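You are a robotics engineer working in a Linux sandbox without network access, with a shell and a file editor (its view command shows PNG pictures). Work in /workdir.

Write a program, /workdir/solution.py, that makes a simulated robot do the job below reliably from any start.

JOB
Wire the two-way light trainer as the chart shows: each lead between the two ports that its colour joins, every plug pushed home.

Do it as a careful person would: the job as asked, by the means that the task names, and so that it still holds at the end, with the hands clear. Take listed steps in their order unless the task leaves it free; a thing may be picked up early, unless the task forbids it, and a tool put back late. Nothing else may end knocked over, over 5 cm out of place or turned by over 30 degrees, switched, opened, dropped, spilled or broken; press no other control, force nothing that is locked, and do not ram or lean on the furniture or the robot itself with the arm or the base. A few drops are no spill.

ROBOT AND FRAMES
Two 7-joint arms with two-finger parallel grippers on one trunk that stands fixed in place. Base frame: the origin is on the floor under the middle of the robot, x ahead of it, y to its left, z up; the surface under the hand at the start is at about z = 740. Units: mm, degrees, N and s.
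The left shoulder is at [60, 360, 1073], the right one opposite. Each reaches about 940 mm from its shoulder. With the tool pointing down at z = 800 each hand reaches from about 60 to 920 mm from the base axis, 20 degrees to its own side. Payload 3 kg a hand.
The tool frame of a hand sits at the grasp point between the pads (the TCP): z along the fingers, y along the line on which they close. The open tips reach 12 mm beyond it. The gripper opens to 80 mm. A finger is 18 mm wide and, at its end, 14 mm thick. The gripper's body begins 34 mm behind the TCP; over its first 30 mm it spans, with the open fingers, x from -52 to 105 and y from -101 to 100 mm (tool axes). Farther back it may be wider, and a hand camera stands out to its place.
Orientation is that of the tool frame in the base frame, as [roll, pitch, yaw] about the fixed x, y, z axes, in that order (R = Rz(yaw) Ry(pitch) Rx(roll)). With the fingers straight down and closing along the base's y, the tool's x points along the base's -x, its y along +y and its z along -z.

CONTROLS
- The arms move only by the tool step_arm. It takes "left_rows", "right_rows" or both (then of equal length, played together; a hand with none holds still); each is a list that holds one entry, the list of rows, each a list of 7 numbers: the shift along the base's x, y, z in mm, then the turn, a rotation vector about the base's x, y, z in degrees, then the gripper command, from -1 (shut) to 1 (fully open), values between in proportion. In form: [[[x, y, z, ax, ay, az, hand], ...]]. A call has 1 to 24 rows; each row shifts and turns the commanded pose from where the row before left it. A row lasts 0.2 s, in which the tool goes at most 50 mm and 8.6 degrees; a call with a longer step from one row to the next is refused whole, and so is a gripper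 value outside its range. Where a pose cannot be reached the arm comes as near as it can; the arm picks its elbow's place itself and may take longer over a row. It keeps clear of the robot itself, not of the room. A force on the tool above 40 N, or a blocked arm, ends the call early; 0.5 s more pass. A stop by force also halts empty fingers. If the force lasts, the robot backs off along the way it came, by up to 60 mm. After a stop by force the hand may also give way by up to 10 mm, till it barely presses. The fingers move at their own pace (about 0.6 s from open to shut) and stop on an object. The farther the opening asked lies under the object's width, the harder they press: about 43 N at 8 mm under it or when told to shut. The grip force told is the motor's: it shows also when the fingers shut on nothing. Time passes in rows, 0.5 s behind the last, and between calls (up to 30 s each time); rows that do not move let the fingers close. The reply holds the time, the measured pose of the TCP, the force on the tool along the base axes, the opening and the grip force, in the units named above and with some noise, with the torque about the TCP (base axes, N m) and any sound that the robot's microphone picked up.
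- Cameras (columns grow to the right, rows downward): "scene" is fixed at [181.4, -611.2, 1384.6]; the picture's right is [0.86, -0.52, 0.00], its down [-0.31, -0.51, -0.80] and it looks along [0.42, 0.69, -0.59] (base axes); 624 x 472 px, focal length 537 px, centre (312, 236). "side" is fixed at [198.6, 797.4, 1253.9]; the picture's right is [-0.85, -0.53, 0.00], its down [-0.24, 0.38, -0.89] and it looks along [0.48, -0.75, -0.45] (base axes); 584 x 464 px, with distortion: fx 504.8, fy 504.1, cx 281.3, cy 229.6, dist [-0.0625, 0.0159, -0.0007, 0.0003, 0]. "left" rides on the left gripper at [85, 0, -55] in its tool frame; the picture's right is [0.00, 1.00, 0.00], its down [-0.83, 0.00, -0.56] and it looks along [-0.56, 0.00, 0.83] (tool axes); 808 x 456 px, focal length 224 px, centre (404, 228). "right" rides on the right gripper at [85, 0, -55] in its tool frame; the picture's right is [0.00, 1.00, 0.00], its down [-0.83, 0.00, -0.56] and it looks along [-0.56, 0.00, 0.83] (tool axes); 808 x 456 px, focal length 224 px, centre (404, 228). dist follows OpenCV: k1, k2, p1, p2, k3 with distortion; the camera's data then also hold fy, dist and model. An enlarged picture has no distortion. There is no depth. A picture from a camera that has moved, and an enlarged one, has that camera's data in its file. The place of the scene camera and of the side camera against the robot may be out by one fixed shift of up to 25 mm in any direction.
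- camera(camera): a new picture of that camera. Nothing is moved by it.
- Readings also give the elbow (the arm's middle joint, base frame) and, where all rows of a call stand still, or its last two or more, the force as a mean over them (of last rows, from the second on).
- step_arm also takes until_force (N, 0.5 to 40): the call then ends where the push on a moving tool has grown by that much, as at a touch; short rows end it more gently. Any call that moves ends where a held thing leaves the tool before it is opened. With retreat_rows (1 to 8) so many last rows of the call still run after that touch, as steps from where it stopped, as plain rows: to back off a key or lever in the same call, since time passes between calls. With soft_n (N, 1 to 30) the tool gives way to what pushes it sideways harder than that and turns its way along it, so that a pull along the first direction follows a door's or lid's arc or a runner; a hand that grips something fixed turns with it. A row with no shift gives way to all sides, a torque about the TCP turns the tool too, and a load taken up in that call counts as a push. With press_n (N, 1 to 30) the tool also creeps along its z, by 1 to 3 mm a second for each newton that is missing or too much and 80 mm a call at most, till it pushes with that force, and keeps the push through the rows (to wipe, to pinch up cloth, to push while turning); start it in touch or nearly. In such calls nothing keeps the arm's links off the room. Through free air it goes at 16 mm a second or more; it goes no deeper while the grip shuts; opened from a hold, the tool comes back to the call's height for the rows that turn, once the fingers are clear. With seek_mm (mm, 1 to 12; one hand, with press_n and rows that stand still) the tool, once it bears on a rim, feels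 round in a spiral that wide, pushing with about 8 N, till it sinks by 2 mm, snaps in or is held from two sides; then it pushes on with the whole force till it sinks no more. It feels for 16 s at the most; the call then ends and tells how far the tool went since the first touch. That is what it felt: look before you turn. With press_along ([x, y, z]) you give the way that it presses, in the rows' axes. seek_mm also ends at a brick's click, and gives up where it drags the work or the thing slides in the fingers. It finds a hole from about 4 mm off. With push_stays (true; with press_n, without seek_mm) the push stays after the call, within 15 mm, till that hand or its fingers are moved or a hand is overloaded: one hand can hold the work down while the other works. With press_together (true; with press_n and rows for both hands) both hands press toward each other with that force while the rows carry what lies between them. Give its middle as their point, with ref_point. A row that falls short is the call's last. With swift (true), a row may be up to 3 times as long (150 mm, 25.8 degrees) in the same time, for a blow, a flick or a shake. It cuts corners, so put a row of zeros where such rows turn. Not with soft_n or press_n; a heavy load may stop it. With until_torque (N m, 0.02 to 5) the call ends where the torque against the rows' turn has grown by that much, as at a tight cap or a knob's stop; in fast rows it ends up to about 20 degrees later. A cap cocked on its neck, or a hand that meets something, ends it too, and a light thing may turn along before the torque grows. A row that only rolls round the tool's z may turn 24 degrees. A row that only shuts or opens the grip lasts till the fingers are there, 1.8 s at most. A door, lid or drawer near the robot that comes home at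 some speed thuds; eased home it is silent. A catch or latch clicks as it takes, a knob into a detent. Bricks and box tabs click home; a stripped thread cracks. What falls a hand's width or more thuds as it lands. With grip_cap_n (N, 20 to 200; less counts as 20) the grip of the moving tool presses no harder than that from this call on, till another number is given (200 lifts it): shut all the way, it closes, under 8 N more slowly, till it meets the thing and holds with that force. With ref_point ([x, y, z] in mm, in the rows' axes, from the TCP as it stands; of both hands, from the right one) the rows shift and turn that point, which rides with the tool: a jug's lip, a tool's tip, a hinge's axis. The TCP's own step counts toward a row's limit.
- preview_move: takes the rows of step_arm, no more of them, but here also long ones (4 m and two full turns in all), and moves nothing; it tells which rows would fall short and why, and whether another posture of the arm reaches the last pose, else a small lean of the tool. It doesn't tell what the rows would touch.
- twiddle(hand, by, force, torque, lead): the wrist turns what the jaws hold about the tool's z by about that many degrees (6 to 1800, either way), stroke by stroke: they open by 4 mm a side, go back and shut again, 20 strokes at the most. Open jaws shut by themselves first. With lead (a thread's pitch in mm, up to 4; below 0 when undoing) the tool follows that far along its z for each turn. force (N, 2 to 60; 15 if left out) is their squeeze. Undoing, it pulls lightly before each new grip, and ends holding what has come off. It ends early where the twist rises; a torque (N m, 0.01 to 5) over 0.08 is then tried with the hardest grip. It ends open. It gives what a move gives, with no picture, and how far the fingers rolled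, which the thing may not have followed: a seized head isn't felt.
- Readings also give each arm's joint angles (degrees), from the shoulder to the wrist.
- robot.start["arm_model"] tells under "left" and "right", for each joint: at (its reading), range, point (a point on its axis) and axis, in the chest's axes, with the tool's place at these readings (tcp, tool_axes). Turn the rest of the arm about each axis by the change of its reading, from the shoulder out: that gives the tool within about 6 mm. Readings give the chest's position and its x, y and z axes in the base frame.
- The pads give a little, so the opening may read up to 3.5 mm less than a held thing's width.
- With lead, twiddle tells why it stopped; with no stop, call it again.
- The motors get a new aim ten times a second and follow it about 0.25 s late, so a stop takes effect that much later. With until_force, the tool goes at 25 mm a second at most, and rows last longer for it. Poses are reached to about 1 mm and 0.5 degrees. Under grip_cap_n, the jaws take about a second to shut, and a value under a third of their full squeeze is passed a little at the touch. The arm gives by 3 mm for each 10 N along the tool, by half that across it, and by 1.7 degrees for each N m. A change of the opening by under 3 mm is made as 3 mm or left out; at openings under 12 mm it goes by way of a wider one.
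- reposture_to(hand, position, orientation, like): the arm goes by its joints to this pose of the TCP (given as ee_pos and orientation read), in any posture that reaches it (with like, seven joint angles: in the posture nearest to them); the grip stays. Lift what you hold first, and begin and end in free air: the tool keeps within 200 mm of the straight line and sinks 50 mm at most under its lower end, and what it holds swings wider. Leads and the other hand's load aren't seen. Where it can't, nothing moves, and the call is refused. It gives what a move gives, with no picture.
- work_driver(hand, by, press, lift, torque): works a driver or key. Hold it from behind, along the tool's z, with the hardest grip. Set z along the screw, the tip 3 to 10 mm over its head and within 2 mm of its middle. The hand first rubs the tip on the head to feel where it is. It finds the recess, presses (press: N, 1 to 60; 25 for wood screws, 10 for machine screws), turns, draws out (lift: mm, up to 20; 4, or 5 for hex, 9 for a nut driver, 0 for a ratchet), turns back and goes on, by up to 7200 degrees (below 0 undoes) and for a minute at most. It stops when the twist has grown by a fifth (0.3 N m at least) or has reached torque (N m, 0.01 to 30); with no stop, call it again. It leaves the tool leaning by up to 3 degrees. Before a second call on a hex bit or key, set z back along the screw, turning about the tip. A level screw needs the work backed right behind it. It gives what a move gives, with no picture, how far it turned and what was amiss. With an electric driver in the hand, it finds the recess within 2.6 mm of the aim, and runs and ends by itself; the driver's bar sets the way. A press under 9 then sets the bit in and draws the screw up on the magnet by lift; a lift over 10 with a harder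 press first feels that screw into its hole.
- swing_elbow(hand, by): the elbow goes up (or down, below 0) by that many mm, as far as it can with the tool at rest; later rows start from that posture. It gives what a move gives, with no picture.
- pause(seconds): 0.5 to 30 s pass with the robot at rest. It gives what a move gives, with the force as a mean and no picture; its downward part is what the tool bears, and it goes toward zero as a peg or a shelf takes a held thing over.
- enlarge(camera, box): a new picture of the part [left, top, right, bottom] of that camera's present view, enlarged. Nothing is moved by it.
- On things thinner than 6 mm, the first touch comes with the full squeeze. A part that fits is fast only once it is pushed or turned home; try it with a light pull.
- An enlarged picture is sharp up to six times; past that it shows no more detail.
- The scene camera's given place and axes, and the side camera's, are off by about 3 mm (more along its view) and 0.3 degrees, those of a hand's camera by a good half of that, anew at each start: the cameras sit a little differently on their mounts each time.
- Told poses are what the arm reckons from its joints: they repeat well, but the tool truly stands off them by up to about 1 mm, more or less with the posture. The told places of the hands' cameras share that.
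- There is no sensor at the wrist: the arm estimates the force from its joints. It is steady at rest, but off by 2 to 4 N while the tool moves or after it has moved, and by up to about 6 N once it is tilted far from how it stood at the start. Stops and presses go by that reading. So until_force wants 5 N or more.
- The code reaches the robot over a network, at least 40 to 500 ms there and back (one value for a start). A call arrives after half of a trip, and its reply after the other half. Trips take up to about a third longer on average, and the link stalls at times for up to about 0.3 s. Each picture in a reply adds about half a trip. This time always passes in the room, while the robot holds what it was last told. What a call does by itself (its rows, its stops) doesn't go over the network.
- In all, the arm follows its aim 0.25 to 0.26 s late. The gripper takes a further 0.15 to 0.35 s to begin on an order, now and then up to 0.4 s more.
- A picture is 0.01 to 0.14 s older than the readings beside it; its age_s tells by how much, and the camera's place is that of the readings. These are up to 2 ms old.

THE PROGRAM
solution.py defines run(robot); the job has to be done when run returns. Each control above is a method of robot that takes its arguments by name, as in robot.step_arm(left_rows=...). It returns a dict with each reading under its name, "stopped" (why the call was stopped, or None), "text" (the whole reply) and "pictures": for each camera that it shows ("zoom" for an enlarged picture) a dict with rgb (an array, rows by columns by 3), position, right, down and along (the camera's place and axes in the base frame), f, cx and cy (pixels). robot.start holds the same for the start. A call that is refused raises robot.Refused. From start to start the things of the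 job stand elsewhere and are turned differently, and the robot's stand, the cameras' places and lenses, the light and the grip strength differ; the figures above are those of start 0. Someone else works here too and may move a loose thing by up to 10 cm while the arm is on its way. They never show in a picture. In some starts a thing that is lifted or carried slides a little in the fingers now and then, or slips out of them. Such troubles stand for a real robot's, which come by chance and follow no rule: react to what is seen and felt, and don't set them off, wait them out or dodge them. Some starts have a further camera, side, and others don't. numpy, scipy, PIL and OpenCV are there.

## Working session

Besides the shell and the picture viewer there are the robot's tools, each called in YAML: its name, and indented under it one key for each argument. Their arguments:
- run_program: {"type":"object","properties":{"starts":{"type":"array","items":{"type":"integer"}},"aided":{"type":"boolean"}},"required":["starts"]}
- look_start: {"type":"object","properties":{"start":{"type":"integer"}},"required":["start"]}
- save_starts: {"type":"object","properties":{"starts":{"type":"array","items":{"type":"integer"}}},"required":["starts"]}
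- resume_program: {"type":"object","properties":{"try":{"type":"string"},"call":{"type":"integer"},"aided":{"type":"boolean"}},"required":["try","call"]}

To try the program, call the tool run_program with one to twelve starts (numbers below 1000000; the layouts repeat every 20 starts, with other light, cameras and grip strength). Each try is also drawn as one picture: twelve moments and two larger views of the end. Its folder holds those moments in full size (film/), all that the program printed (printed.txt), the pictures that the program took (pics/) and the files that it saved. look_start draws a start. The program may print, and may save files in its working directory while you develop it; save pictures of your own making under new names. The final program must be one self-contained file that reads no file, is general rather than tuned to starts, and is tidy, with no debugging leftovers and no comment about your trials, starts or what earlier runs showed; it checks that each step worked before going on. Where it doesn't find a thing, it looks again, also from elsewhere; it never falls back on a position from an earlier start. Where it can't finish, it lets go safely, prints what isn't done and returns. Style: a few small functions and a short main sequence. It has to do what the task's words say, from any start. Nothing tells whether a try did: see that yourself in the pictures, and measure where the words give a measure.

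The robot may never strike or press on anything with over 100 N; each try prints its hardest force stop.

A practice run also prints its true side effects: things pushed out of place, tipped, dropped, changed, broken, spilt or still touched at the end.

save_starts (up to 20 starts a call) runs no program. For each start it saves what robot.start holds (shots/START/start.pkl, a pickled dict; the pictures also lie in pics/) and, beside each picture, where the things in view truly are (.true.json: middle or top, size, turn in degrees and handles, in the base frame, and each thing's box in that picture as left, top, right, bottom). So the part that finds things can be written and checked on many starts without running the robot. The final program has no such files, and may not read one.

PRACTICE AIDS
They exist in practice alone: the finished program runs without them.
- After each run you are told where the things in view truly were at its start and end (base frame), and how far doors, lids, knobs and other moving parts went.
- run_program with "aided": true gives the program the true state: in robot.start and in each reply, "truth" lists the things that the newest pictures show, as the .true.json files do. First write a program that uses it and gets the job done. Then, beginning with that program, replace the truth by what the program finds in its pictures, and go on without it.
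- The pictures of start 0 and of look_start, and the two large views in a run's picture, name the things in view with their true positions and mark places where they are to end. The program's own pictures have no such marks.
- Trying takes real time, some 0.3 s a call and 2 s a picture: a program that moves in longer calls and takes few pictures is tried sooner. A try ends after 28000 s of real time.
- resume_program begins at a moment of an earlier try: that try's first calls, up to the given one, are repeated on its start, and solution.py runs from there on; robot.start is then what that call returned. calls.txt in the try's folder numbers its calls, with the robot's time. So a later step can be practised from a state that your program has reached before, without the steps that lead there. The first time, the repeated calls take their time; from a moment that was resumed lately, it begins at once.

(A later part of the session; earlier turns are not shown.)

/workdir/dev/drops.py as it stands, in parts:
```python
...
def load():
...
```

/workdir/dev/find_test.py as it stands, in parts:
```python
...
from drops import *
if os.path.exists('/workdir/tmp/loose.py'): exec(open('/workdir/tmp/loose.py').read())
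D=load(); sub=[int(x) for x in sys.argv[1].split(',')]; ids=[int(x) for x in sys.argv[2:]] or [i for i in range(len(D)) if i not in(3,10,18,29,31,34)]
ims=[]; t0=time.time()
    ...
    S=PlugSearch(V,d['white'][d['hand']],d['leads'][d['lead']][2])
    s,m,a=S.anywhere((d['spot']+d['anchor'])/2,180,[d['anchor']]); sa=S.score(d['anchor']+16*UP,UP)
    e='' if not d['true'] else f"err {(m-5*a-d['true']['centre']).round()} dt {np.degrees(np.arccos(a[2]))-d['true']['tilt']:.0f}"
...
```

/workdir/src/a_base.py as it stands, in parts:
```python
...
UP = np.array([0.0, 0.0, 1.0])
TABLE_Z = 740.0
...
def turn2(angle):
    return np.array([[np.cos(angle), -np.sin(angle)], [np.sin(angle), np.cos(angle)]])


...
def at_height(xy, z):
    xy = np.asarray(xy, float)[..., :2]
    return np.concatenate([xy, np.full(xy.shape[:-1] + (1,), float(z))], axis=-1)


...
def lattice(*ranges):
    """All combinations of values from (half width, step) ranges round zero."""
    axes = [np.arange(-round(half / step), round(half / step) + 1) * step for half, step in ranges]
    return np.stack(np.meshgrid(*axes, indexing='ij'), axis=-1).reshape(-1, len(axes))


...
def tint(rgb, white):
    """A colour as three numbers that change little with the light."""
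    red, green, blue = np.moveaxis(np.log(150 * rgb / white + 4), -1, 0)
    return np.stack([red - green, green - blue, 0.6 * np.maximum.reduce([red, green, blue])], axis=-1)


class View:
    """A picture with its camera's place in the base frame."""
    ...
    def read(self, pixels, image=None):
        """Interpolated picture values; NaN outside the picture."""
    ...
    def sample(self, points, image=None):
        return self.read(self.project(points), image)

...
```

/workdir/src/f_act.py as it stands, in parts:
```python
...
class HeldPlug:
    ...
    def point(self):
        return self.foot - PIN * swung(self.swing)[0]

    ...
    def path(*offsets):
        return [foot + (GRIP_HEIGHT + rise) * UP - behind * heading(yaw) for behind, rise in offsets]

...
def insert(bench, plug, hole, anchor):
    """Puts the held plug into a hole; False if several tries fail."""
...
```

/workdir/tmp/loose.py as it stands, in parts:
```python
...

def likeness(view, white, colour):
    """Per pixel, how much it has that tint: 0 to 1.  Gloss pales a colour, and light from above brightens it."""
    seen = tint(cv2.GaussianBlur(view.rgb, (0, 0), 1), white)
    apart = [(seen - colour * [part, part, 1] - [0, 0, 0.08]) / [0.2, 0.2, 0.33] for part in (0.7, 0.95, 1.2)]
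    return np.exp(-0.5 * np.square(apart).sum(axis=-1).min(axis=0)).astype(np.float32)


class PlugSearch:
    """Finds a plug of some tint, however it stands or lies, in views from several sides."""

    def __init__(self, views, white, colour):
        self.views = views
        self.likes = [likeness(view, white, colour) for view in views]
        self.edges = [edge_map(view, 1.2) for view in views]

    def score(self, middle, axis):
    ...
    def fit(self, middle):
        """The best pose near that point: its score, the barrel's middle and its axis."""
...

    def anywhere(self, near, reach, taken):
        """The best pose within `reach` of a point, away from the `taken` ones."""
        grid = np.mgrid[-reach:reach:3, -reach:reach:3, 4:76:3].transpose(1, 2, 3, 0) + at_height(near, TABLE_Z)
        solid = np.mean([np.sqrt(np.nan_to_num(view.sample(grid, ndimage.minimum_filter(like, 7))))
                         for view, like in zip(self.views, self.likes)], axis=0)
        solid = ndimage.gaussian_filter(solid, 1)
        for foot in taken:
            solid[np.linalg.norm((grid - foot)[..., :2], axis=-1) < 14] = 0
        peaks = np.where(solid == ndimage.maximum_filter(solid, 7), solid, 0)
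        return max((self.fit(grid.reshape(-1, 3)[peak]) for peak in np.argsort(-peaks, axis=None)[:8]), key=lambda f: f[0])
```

View /workdir/tmp/a.jpg

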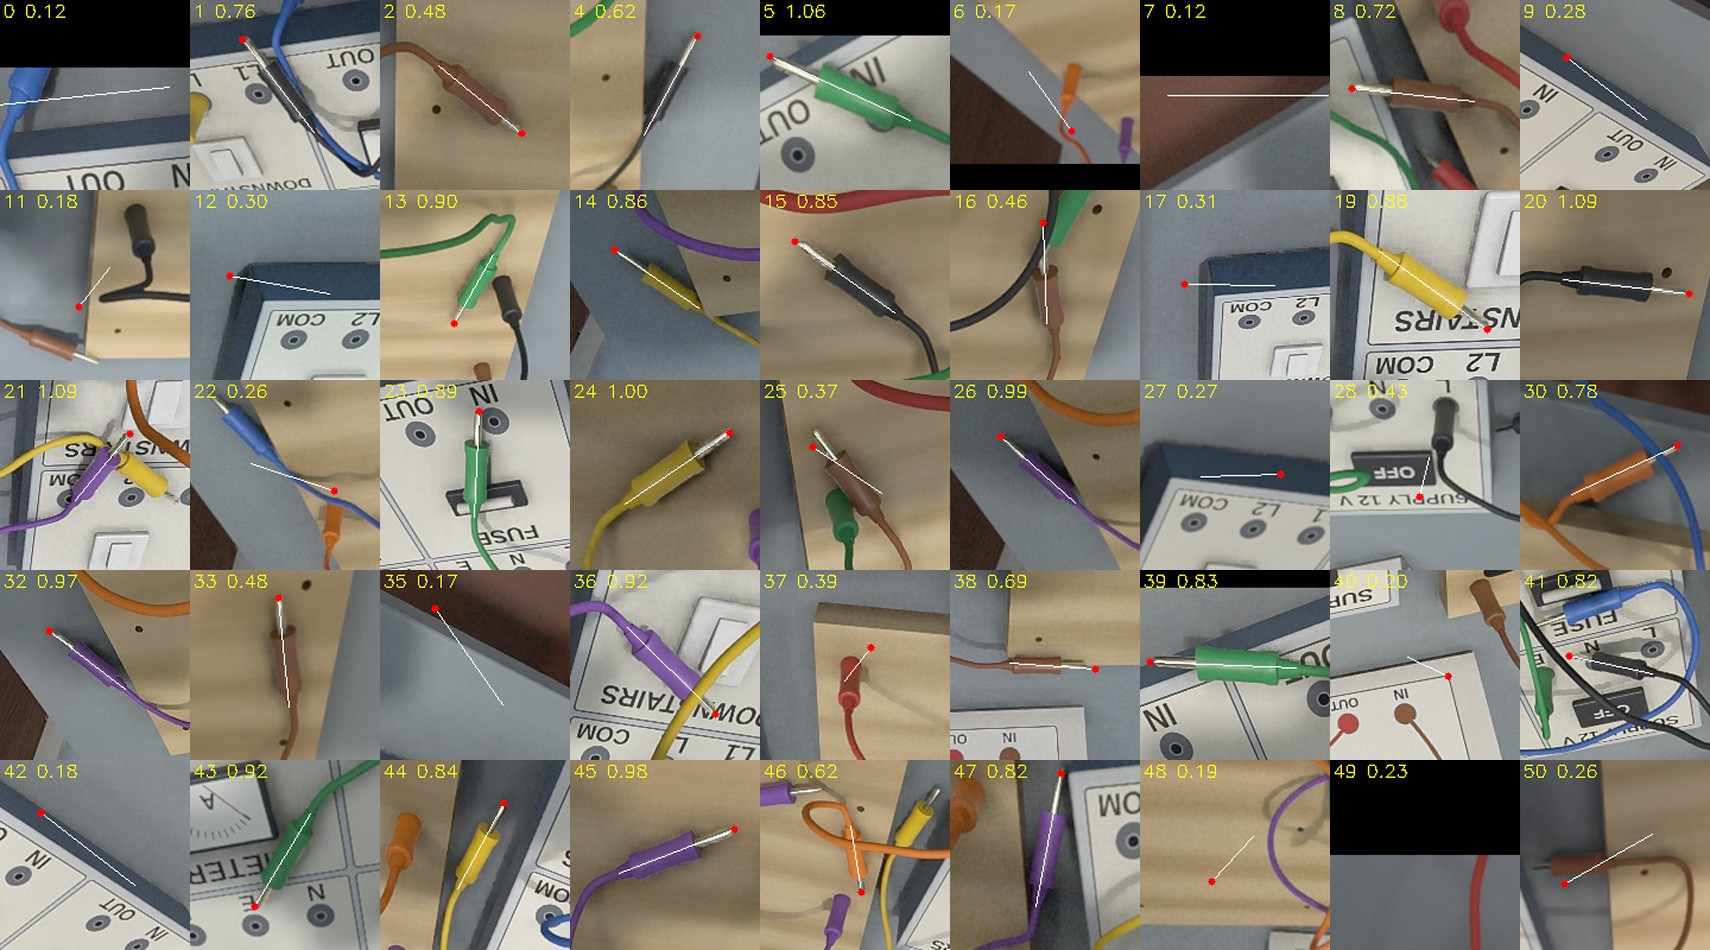

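```bash
cd /workdir && python3 - <<'E'
s=open('tmp/loose.py').read()
s=s.replace("""[(seen - colour * [part, part, 1] - [0, 0, 0.08]) / [0.2, 0.2, 0.33] for part in (0.7, 0.95, 1.2)]""","""[(seen - (colour - WOOD_GLOW) * [part, part, 1]) / [0.19, 0.19, 0.3] for part in (0.85, 1.1, 1.35)]""")
s=s.replace("\n\ndef likeness","WOOD_GLOW = np.array([0.08, 0.14, -0.13])\n\n\ndef likeness")
s=s.replace("""np.sqrt(np.nan_to_num(view.sample(grid, ndimage.minimum_filter(like, 7))))""","""np.sqrt(np.nan_to_num(view.sample(grid, barrels(like))))""")
s=s.replace("class PlugSearch:",'''def barrels(like):
    """What is left of the patches that are wider than a cable but not much wider than a plug."""
    return ndimage.minimum_filter(like - ndimage.grey_opening(like, 31), 7)


class PlugSearch:''')
open('tmp/loose.py','w').write(s)
E
OMP_NUM_THREADS=1 python3 dev/find_test.py 0,1,2,5
```

```text
0 blu 0.60 anc 0.65 t18 err [182.  29.  22.] dt -38 | 1 bla 0.86 anc 0.56 t66 err [-2. -2.  1.] dt 0 | 2 bro 0.53 anc 0.29 t76 err [-0. -1.  1.] dt -0 | 4 bla 0.69 anc 0.30 t69 err [-2.  0.  3.] dt 0 | 5 gre 0.72 anc 0.41 t92 err [-2. -0.  1.] dt 2 | 6 blu 0.72 anc 0.60 t23 err [ 76. -10. 139.] dt 2 | 7 red 0.62 anc 0.35 t60 err [-3.  1. -0.] dt 6 | 8 bro 0.73 anc 0.69 t98 err [-1.  1.  1.] dt -1 | 9 blu 0.44 anc 0.64 t92 err [-18.   4.   7.] dt 3 | 11 bro 1.07 anc 0.49 t110 err [-1. -1.  1.] dt 2 | 12 blu 0.42 anc 0.50 t40 err [ 53. 108.  29.] dt -28 | 13 gre 0.86 anc 0.45 t90 err [ 2. -0.  0.] dt 0 | 14 yel 0.77 anc 0.45 t91  | 15 bla 0.86 anc 0.36 t95 err [-2. -2.  1.] dt 5 | 16 bro 0.69 anc 0.30 t23 err [ 147. -143.   -2.] dt -72 | 17 blu 0.70 anc 0.50 t17 err [ 72.   3. 136.] dt -6 | 19 yel 0.88 anc 0.53 t92  | 20 bla 0.56 anc 0.17 t88 err [  71. -151.    9.] dt -2 | 21 pur 0.81 anc 0.35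 t103  | 22 blu 0.40 anc 0.44 t72 err [ 3. -1.  3.] dt 1 | 23 gre 0.99 anc 0.34 t79 err [-1.  0.  0.] dt -0 | 24 yel 1.01 anc 0.45 t91  | 25 bro 0.38 anc 0.81 t111 err [ -1. -16.  -4.] dt 35 | 26 pur 0.80 anc 0.41 t74  | 27 blu 0.77 anc 0.58 t12 err [ 77. 135.  13.] dt -78 | 28 bla 0.64 anc 0.42 t98 err [ -2. -92.  35.] dt 26 | 30 ora 0.71 anc 0.55 t95  | 32 pur 0.84 anc 0.44 t74  | 33 bro 0.52 anc 0.24 t42 err [ 146. -258.    3.] dt -48 | 35 blu 0.47 anc 0.57 t92 err [ 2. -0.  2.] dt 2 | 36 pur 0.77 anc 0.53 t95  | 37 red 0.58 anc 0.46 t70 err [-1.  0. -0.] dt -5 | 38 bro 0.89 anc 0.51 t93 err [-0.  2.  1.] dt 3 | 39 gre 0.88 anc 0.76 t90 err [-1. -2.  1.] dt 0 | 40 blu 0.24 anc 0.47 t106 err [ 72. -99. -44.] dt 16 | 41 bla 0.94 anc 0.44 t55 err [-2. -2.  0.] dt -0 | 42 blu 0.64 anc 0.57 t13 err [-102.   40.  -14.] dt -77 | 43 gre 0.88 anc 0.46 t88 err [ 3. -2.  0.] dt -2 | 44 yel 0.83 anc 0.43 t90  | 45 pur 0.79 anc 0.43 t94  | 46 ora 0.57 anc 0.60 t88  | 47 pur 0.57 anc 0.50 t79  | 48 ora 0.17 anc 0.59 t115  | 49 red 0.41 anc 0.75 t44 err [ 1. -0.  5.] dt 3 | 50 bro 0.66 anc 0.55 t45 err [ 1. -5. -2.] dt -14 | 99.52236413955688
```

View /workdir/tmp/a.jpg

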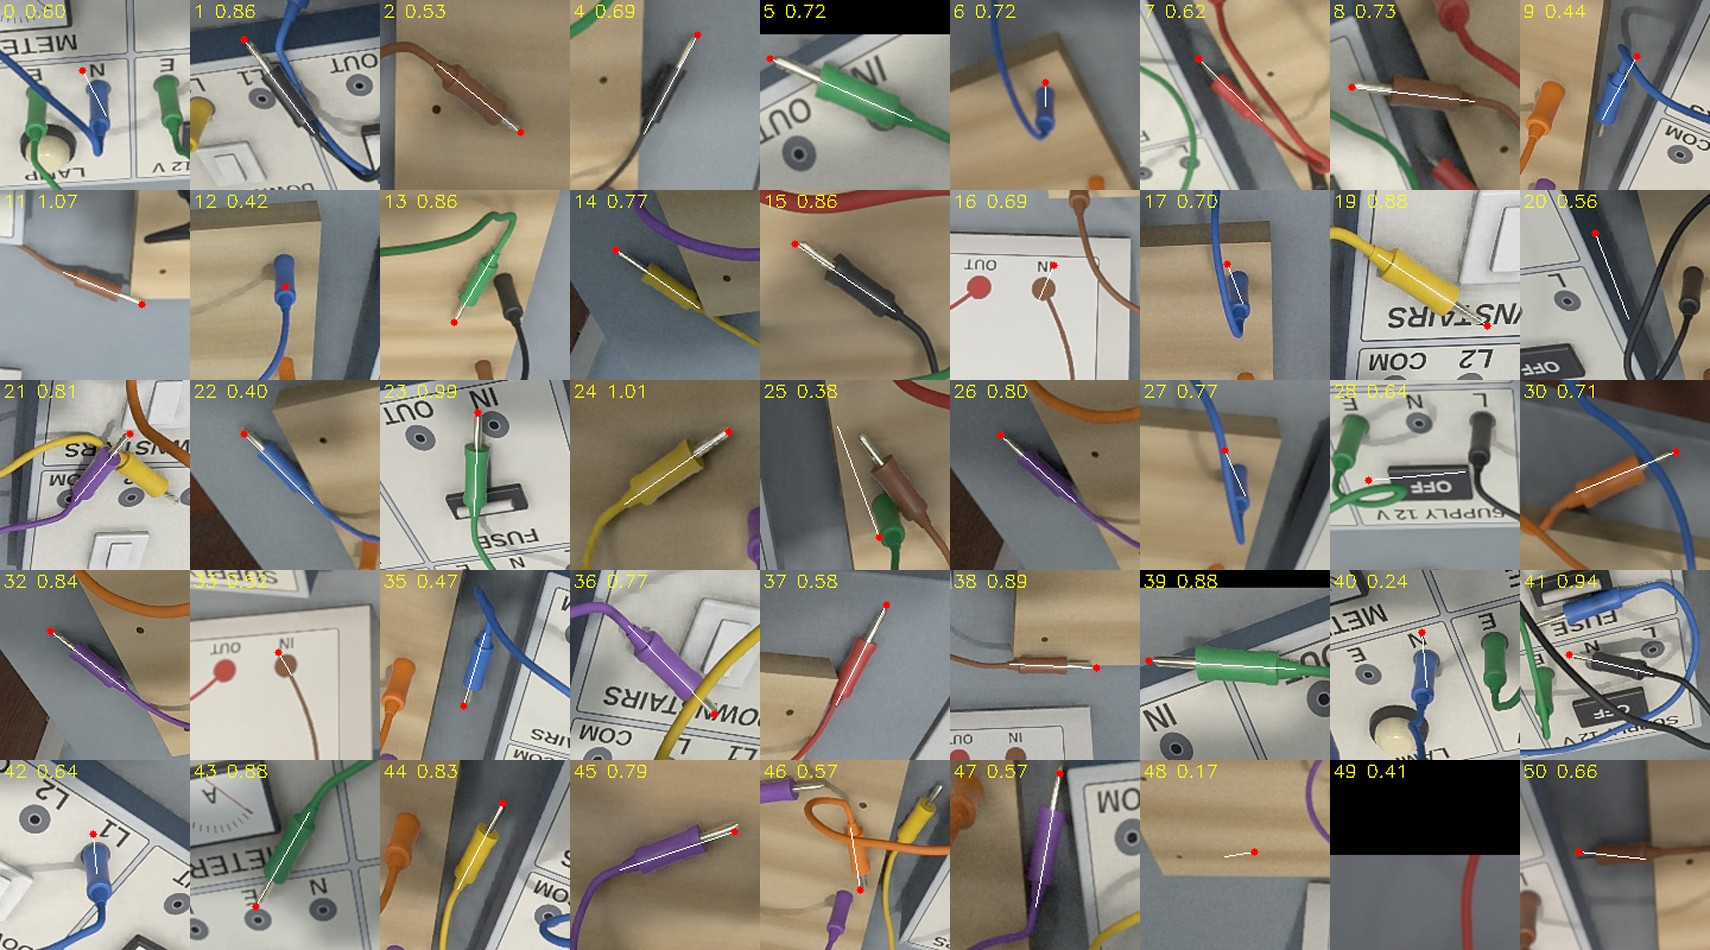

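```bash
cd /workdir && cat > tmp/col.py <<'E'
import sys; sys.path.insert(0,'/workdir/dev')
from drops import *
D=load()
for i,d in enumerate(D):
    if not d['true'] or d['name'] not in('blue','black','brown') or i in(6,17,31,34): continue
    col=d['leads'][d['lead']][2]; w=d['white'][d['hand']]; a=[]
    for p in d['pics']:
        v=View(p,d['mount'][d['hand']]); s=v.sample(np.array(d['true']['centre'])+lattice((1,1),(1,1),(1,1)))
        if np.isfinite(s).all(): a.append(tint(np.median(s,0),w))
    print(i,d['name'],len(a),col,np.median(a,0))
E
python3 tmp/col.py | sort -k2,2
```

```text
1 black 6 [0.07 0.04 2.15] [-0.03 -0.08  2.15]
15 black 6 [ 0.09 -0.    2.14] [-0.   -0.08  2.24]
20 black 6 [-0.03 -0.12  2.11] [-0.02 -0.09  2.3 ]
28 black 6 [0.06 0.12 2.17] [-0.03 -0.11  2.14]
4 black 6 [0.03 0.06 2.12] [-0.03 -0.07  2.21]
41 black 6 [0.1  0.04 2.18] [-0.02 -0.05  2.22]
0 blue 4 [-0.17 -0.45  2.67] [-0.66 -0.73  2.81]
12 blue 6 [-0.16 -0.49  2.58] [-0.46 -0.66  2.95]
22 blue 6 [-0.12 -0.43  2.58] [-0.44 -0.66  2.96]
27 blue 5 [-0.21 -0.47  2.61] [-0.42 -0.65  2.87]
35 blue 6 [-0.18 -0.42  2.62] [-0.53 -0.71  2.88]
40 blue 6 [-0.24 -0.5   2.64] [-0.01  0.03  2.98]
42 blue 6 [-0.19 -0.45  2.58] [-0.44 -0.66  2.94]
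9 blue 5 [-0.2  -0.48  2.62] [-0.46 -0.67  3.02]
11 brown 6 [0.46 0.47 2.6 ] [0.41 0.24 2.82]
16 brown 6 [0.43 0.45 2.55] [0.43 0.29 2.77]
2 brown 6 [0.45 0.47 2.59] [0.41 0.25 2.72]
25 brown 6 [0.45 0.47 2.54] [0.38 0.23 2.64]
33 brown 6 [0.45 0.47 2.62] [0.4  0.22 2.81]
38 brown 6 [0.47 0.46 2.62] [0.4  0.22 2.85]
50 brown 6 [0.4  0.37 2.67] [0.49 0.43 2.54]
8 brown 6 [0.45 0.47 2.58] [0.41 0.29 2.54]
```

```bash
cd /workdir && python3 - <<'E'
s=open('tmp/loose.py').read()
s=s.replace("[0.08, 0.14, -0.13]","[0.11, 0.15, -0.16]").replace("[0.19, 0.19, 0.3]","[0.22, 0.19, 0.35]")
i=s.index("    def anywhere")
s=s[:i]+'''    def anywhere(self, near, reach, allowed):
        """The best of the allowed poses within `reach` of a point."""
        grid = np.mgrid[-reach:reach:3, -reach:reach:3, 4:70:3].transpose(1, 2, 3, 0) + at_height(near, TABLE_Z)
        solid = np.mean([np.sqrt(np.nan_to_num(view.sample(grid, barrels(like))))
                         for view, like in zip(self.views, self.likes)], axis=0)
        solid = ndimage.gaussian_filter(solid, 1) * allowed(grid)
        peaks = np.where(solid == ndimage.maximum_filter(solid, 7), solid, 0)
        fits = [self.fit(grid.reshape(-1, 3)[peak]) for peak in np.argsort(-peaks, axis=None)[:10]]
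        return max(fits, key=lambda fit: fit[0] * allowed(fit[1]))
'''
open('tmp/loose.py','w').write(s)
s=open('dev/find_test.py').read()
s=s.replace("s,m,a=S.anywhere((d['spot']+d['anchor'])/2,180,[d['anchor']])","""def allowed(p):
        q=(p[...,:2]-d['T'][:2])@turn2(d['T'][3]); on=(q[...,0]>-82)&(q[...,0]<138)&(abs(q[...,1])<170)
        return (np.linalg.norm(p-d['anchor']-22*UP,axis=-1)>22)&(q[...,0]<210)&(p[...,2]>np.where(on,782,740))
    s,m,a=S.anywhere((d['spot']+d['anchor'])/2,180,allowed)""").replace("(3,10,18,29,31,34)","(3,10,18,29,31,34,6,17,49)")
open('dev/find_test.py','w').write(s)
E
OMP_NUM_THREADS=1 python3 dev/find_test.py 0,1,2,5
```

```text
0 blu 0.34 anc 0.74 t65 err [4. 3. 8.] dt 9 | 1 bla 0.80 anc 0.51 t65 err [-3. -1.  1.] dt -1 | 2 bro 0.41 anc 0.22 t74 err [-0. -1.  1.] dt -2 | 4 bla 0.54 anc 0.28 t113 err [ 13. -11.   7.] dt 44 | 5 gre 0.68 anc 0.40 t92 err [-2. -0.  1.] dt 2 | 7 red 0.58 anc 0.31 t59 err [-3.  2. -0.] dt 5 | 8 bro 0.67 anc 0.65 t97 err [-1.  0.  1.] dt -2 | 9 blu 0.57 anc 0.74 t80 err [7. 1. 5.] dt -9 | 11 bro 1.04 anc 0.49 t110 err [-1. -1.  1.] dt 2 | 12 blu 0.55 anc 0.57 t71 err [-1.  2.  0.] dt 3 | 13 gre 0.85 anc 0.44 t90 err [1. 0. 0.] dt 0 | 14 yel 0.76 anc 0.45 t92  | 15 bla 0.83 anc 0.36 t95 err [-2. -2.  1.] dt 5 | 16 bro 0.46 anc 0.22 t90 err [-3. -0. -1.] dt -5 | 19 yel 0.92 anc 0.52 t92  | 20 bla 0.68 anc 0.17 t89 err [0. 3. 1.] dt -1 | 21 pur 0.79 anc 0.35 t103  | 22 blu 0.56 anc 0.49 t74 err [-0.  3.  4.] dt 3 | 23 gre 0.98 anc 0.33 t81 err [-1.  1.  1.] dt 2 | 24 yel 1.03 anc 0.44 t92  | 25 bro 0.45 anc 0.76 t110 err [ -1. -16.  -4.] dt 34 | 26 pur 0.79 anc 0.41 t72  | 27 blu 0.67 anc 0.63 t102 err [-2.  5.  5.] dt 12 | 28 bla 0.58 anc 0.37 t98 err [ -2. -92.  35.] dt 26 | 30 ora 0.76 anc 0.57 t94  | 32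 pur 0.85 anc 0.42 t74  | 33 bro 0.40 anc 0.17 t93 err [ 1. -0.  0.] dt 3 | 35 blu 0.62 anc 0.64 t92 err [2. 1. 3.] dt 2 | 36 pur 0.77 anc 0.52 t91  | 37 red 0.60 anc 0.44 t71 err [-2.  0. -1.] dt -4 | 38 bro 0.25 anc 0.50 t59 err [-95. -21. -14.] dt -31 | 39 gre 0.87 anc 0.72 t90 err [-0. -1.  2.] dt 0 | 40 blu 0.21 anc 0.53 t39 err [ 1. 18.  3.] dt -51 | 41 bla 0.89 anc 0.43 t55 err [-2. -2.  0.] dt -0 | 42 blu 0.76 anc 0.66 t92 err [ 1.  3. -3.] dt 2 | 43 gre 0.85 anc 0.45 t88 err [ 1. -1.  0.] dt -2 | 44 yel 0.83 anc 0.43 t88  | 45 pur 0.78 anc 0.43 t92  | 46 ora 0.63 anc 0.62 t87  | 47 pur 0.58 anc 0.50 t75  | 48 ora 0.21 anc 0.59 t57  | 50 bro 0.59 anc 0.48 t46 err [ 2. -4. -1.] dt -13 | 86.29041385650635
```

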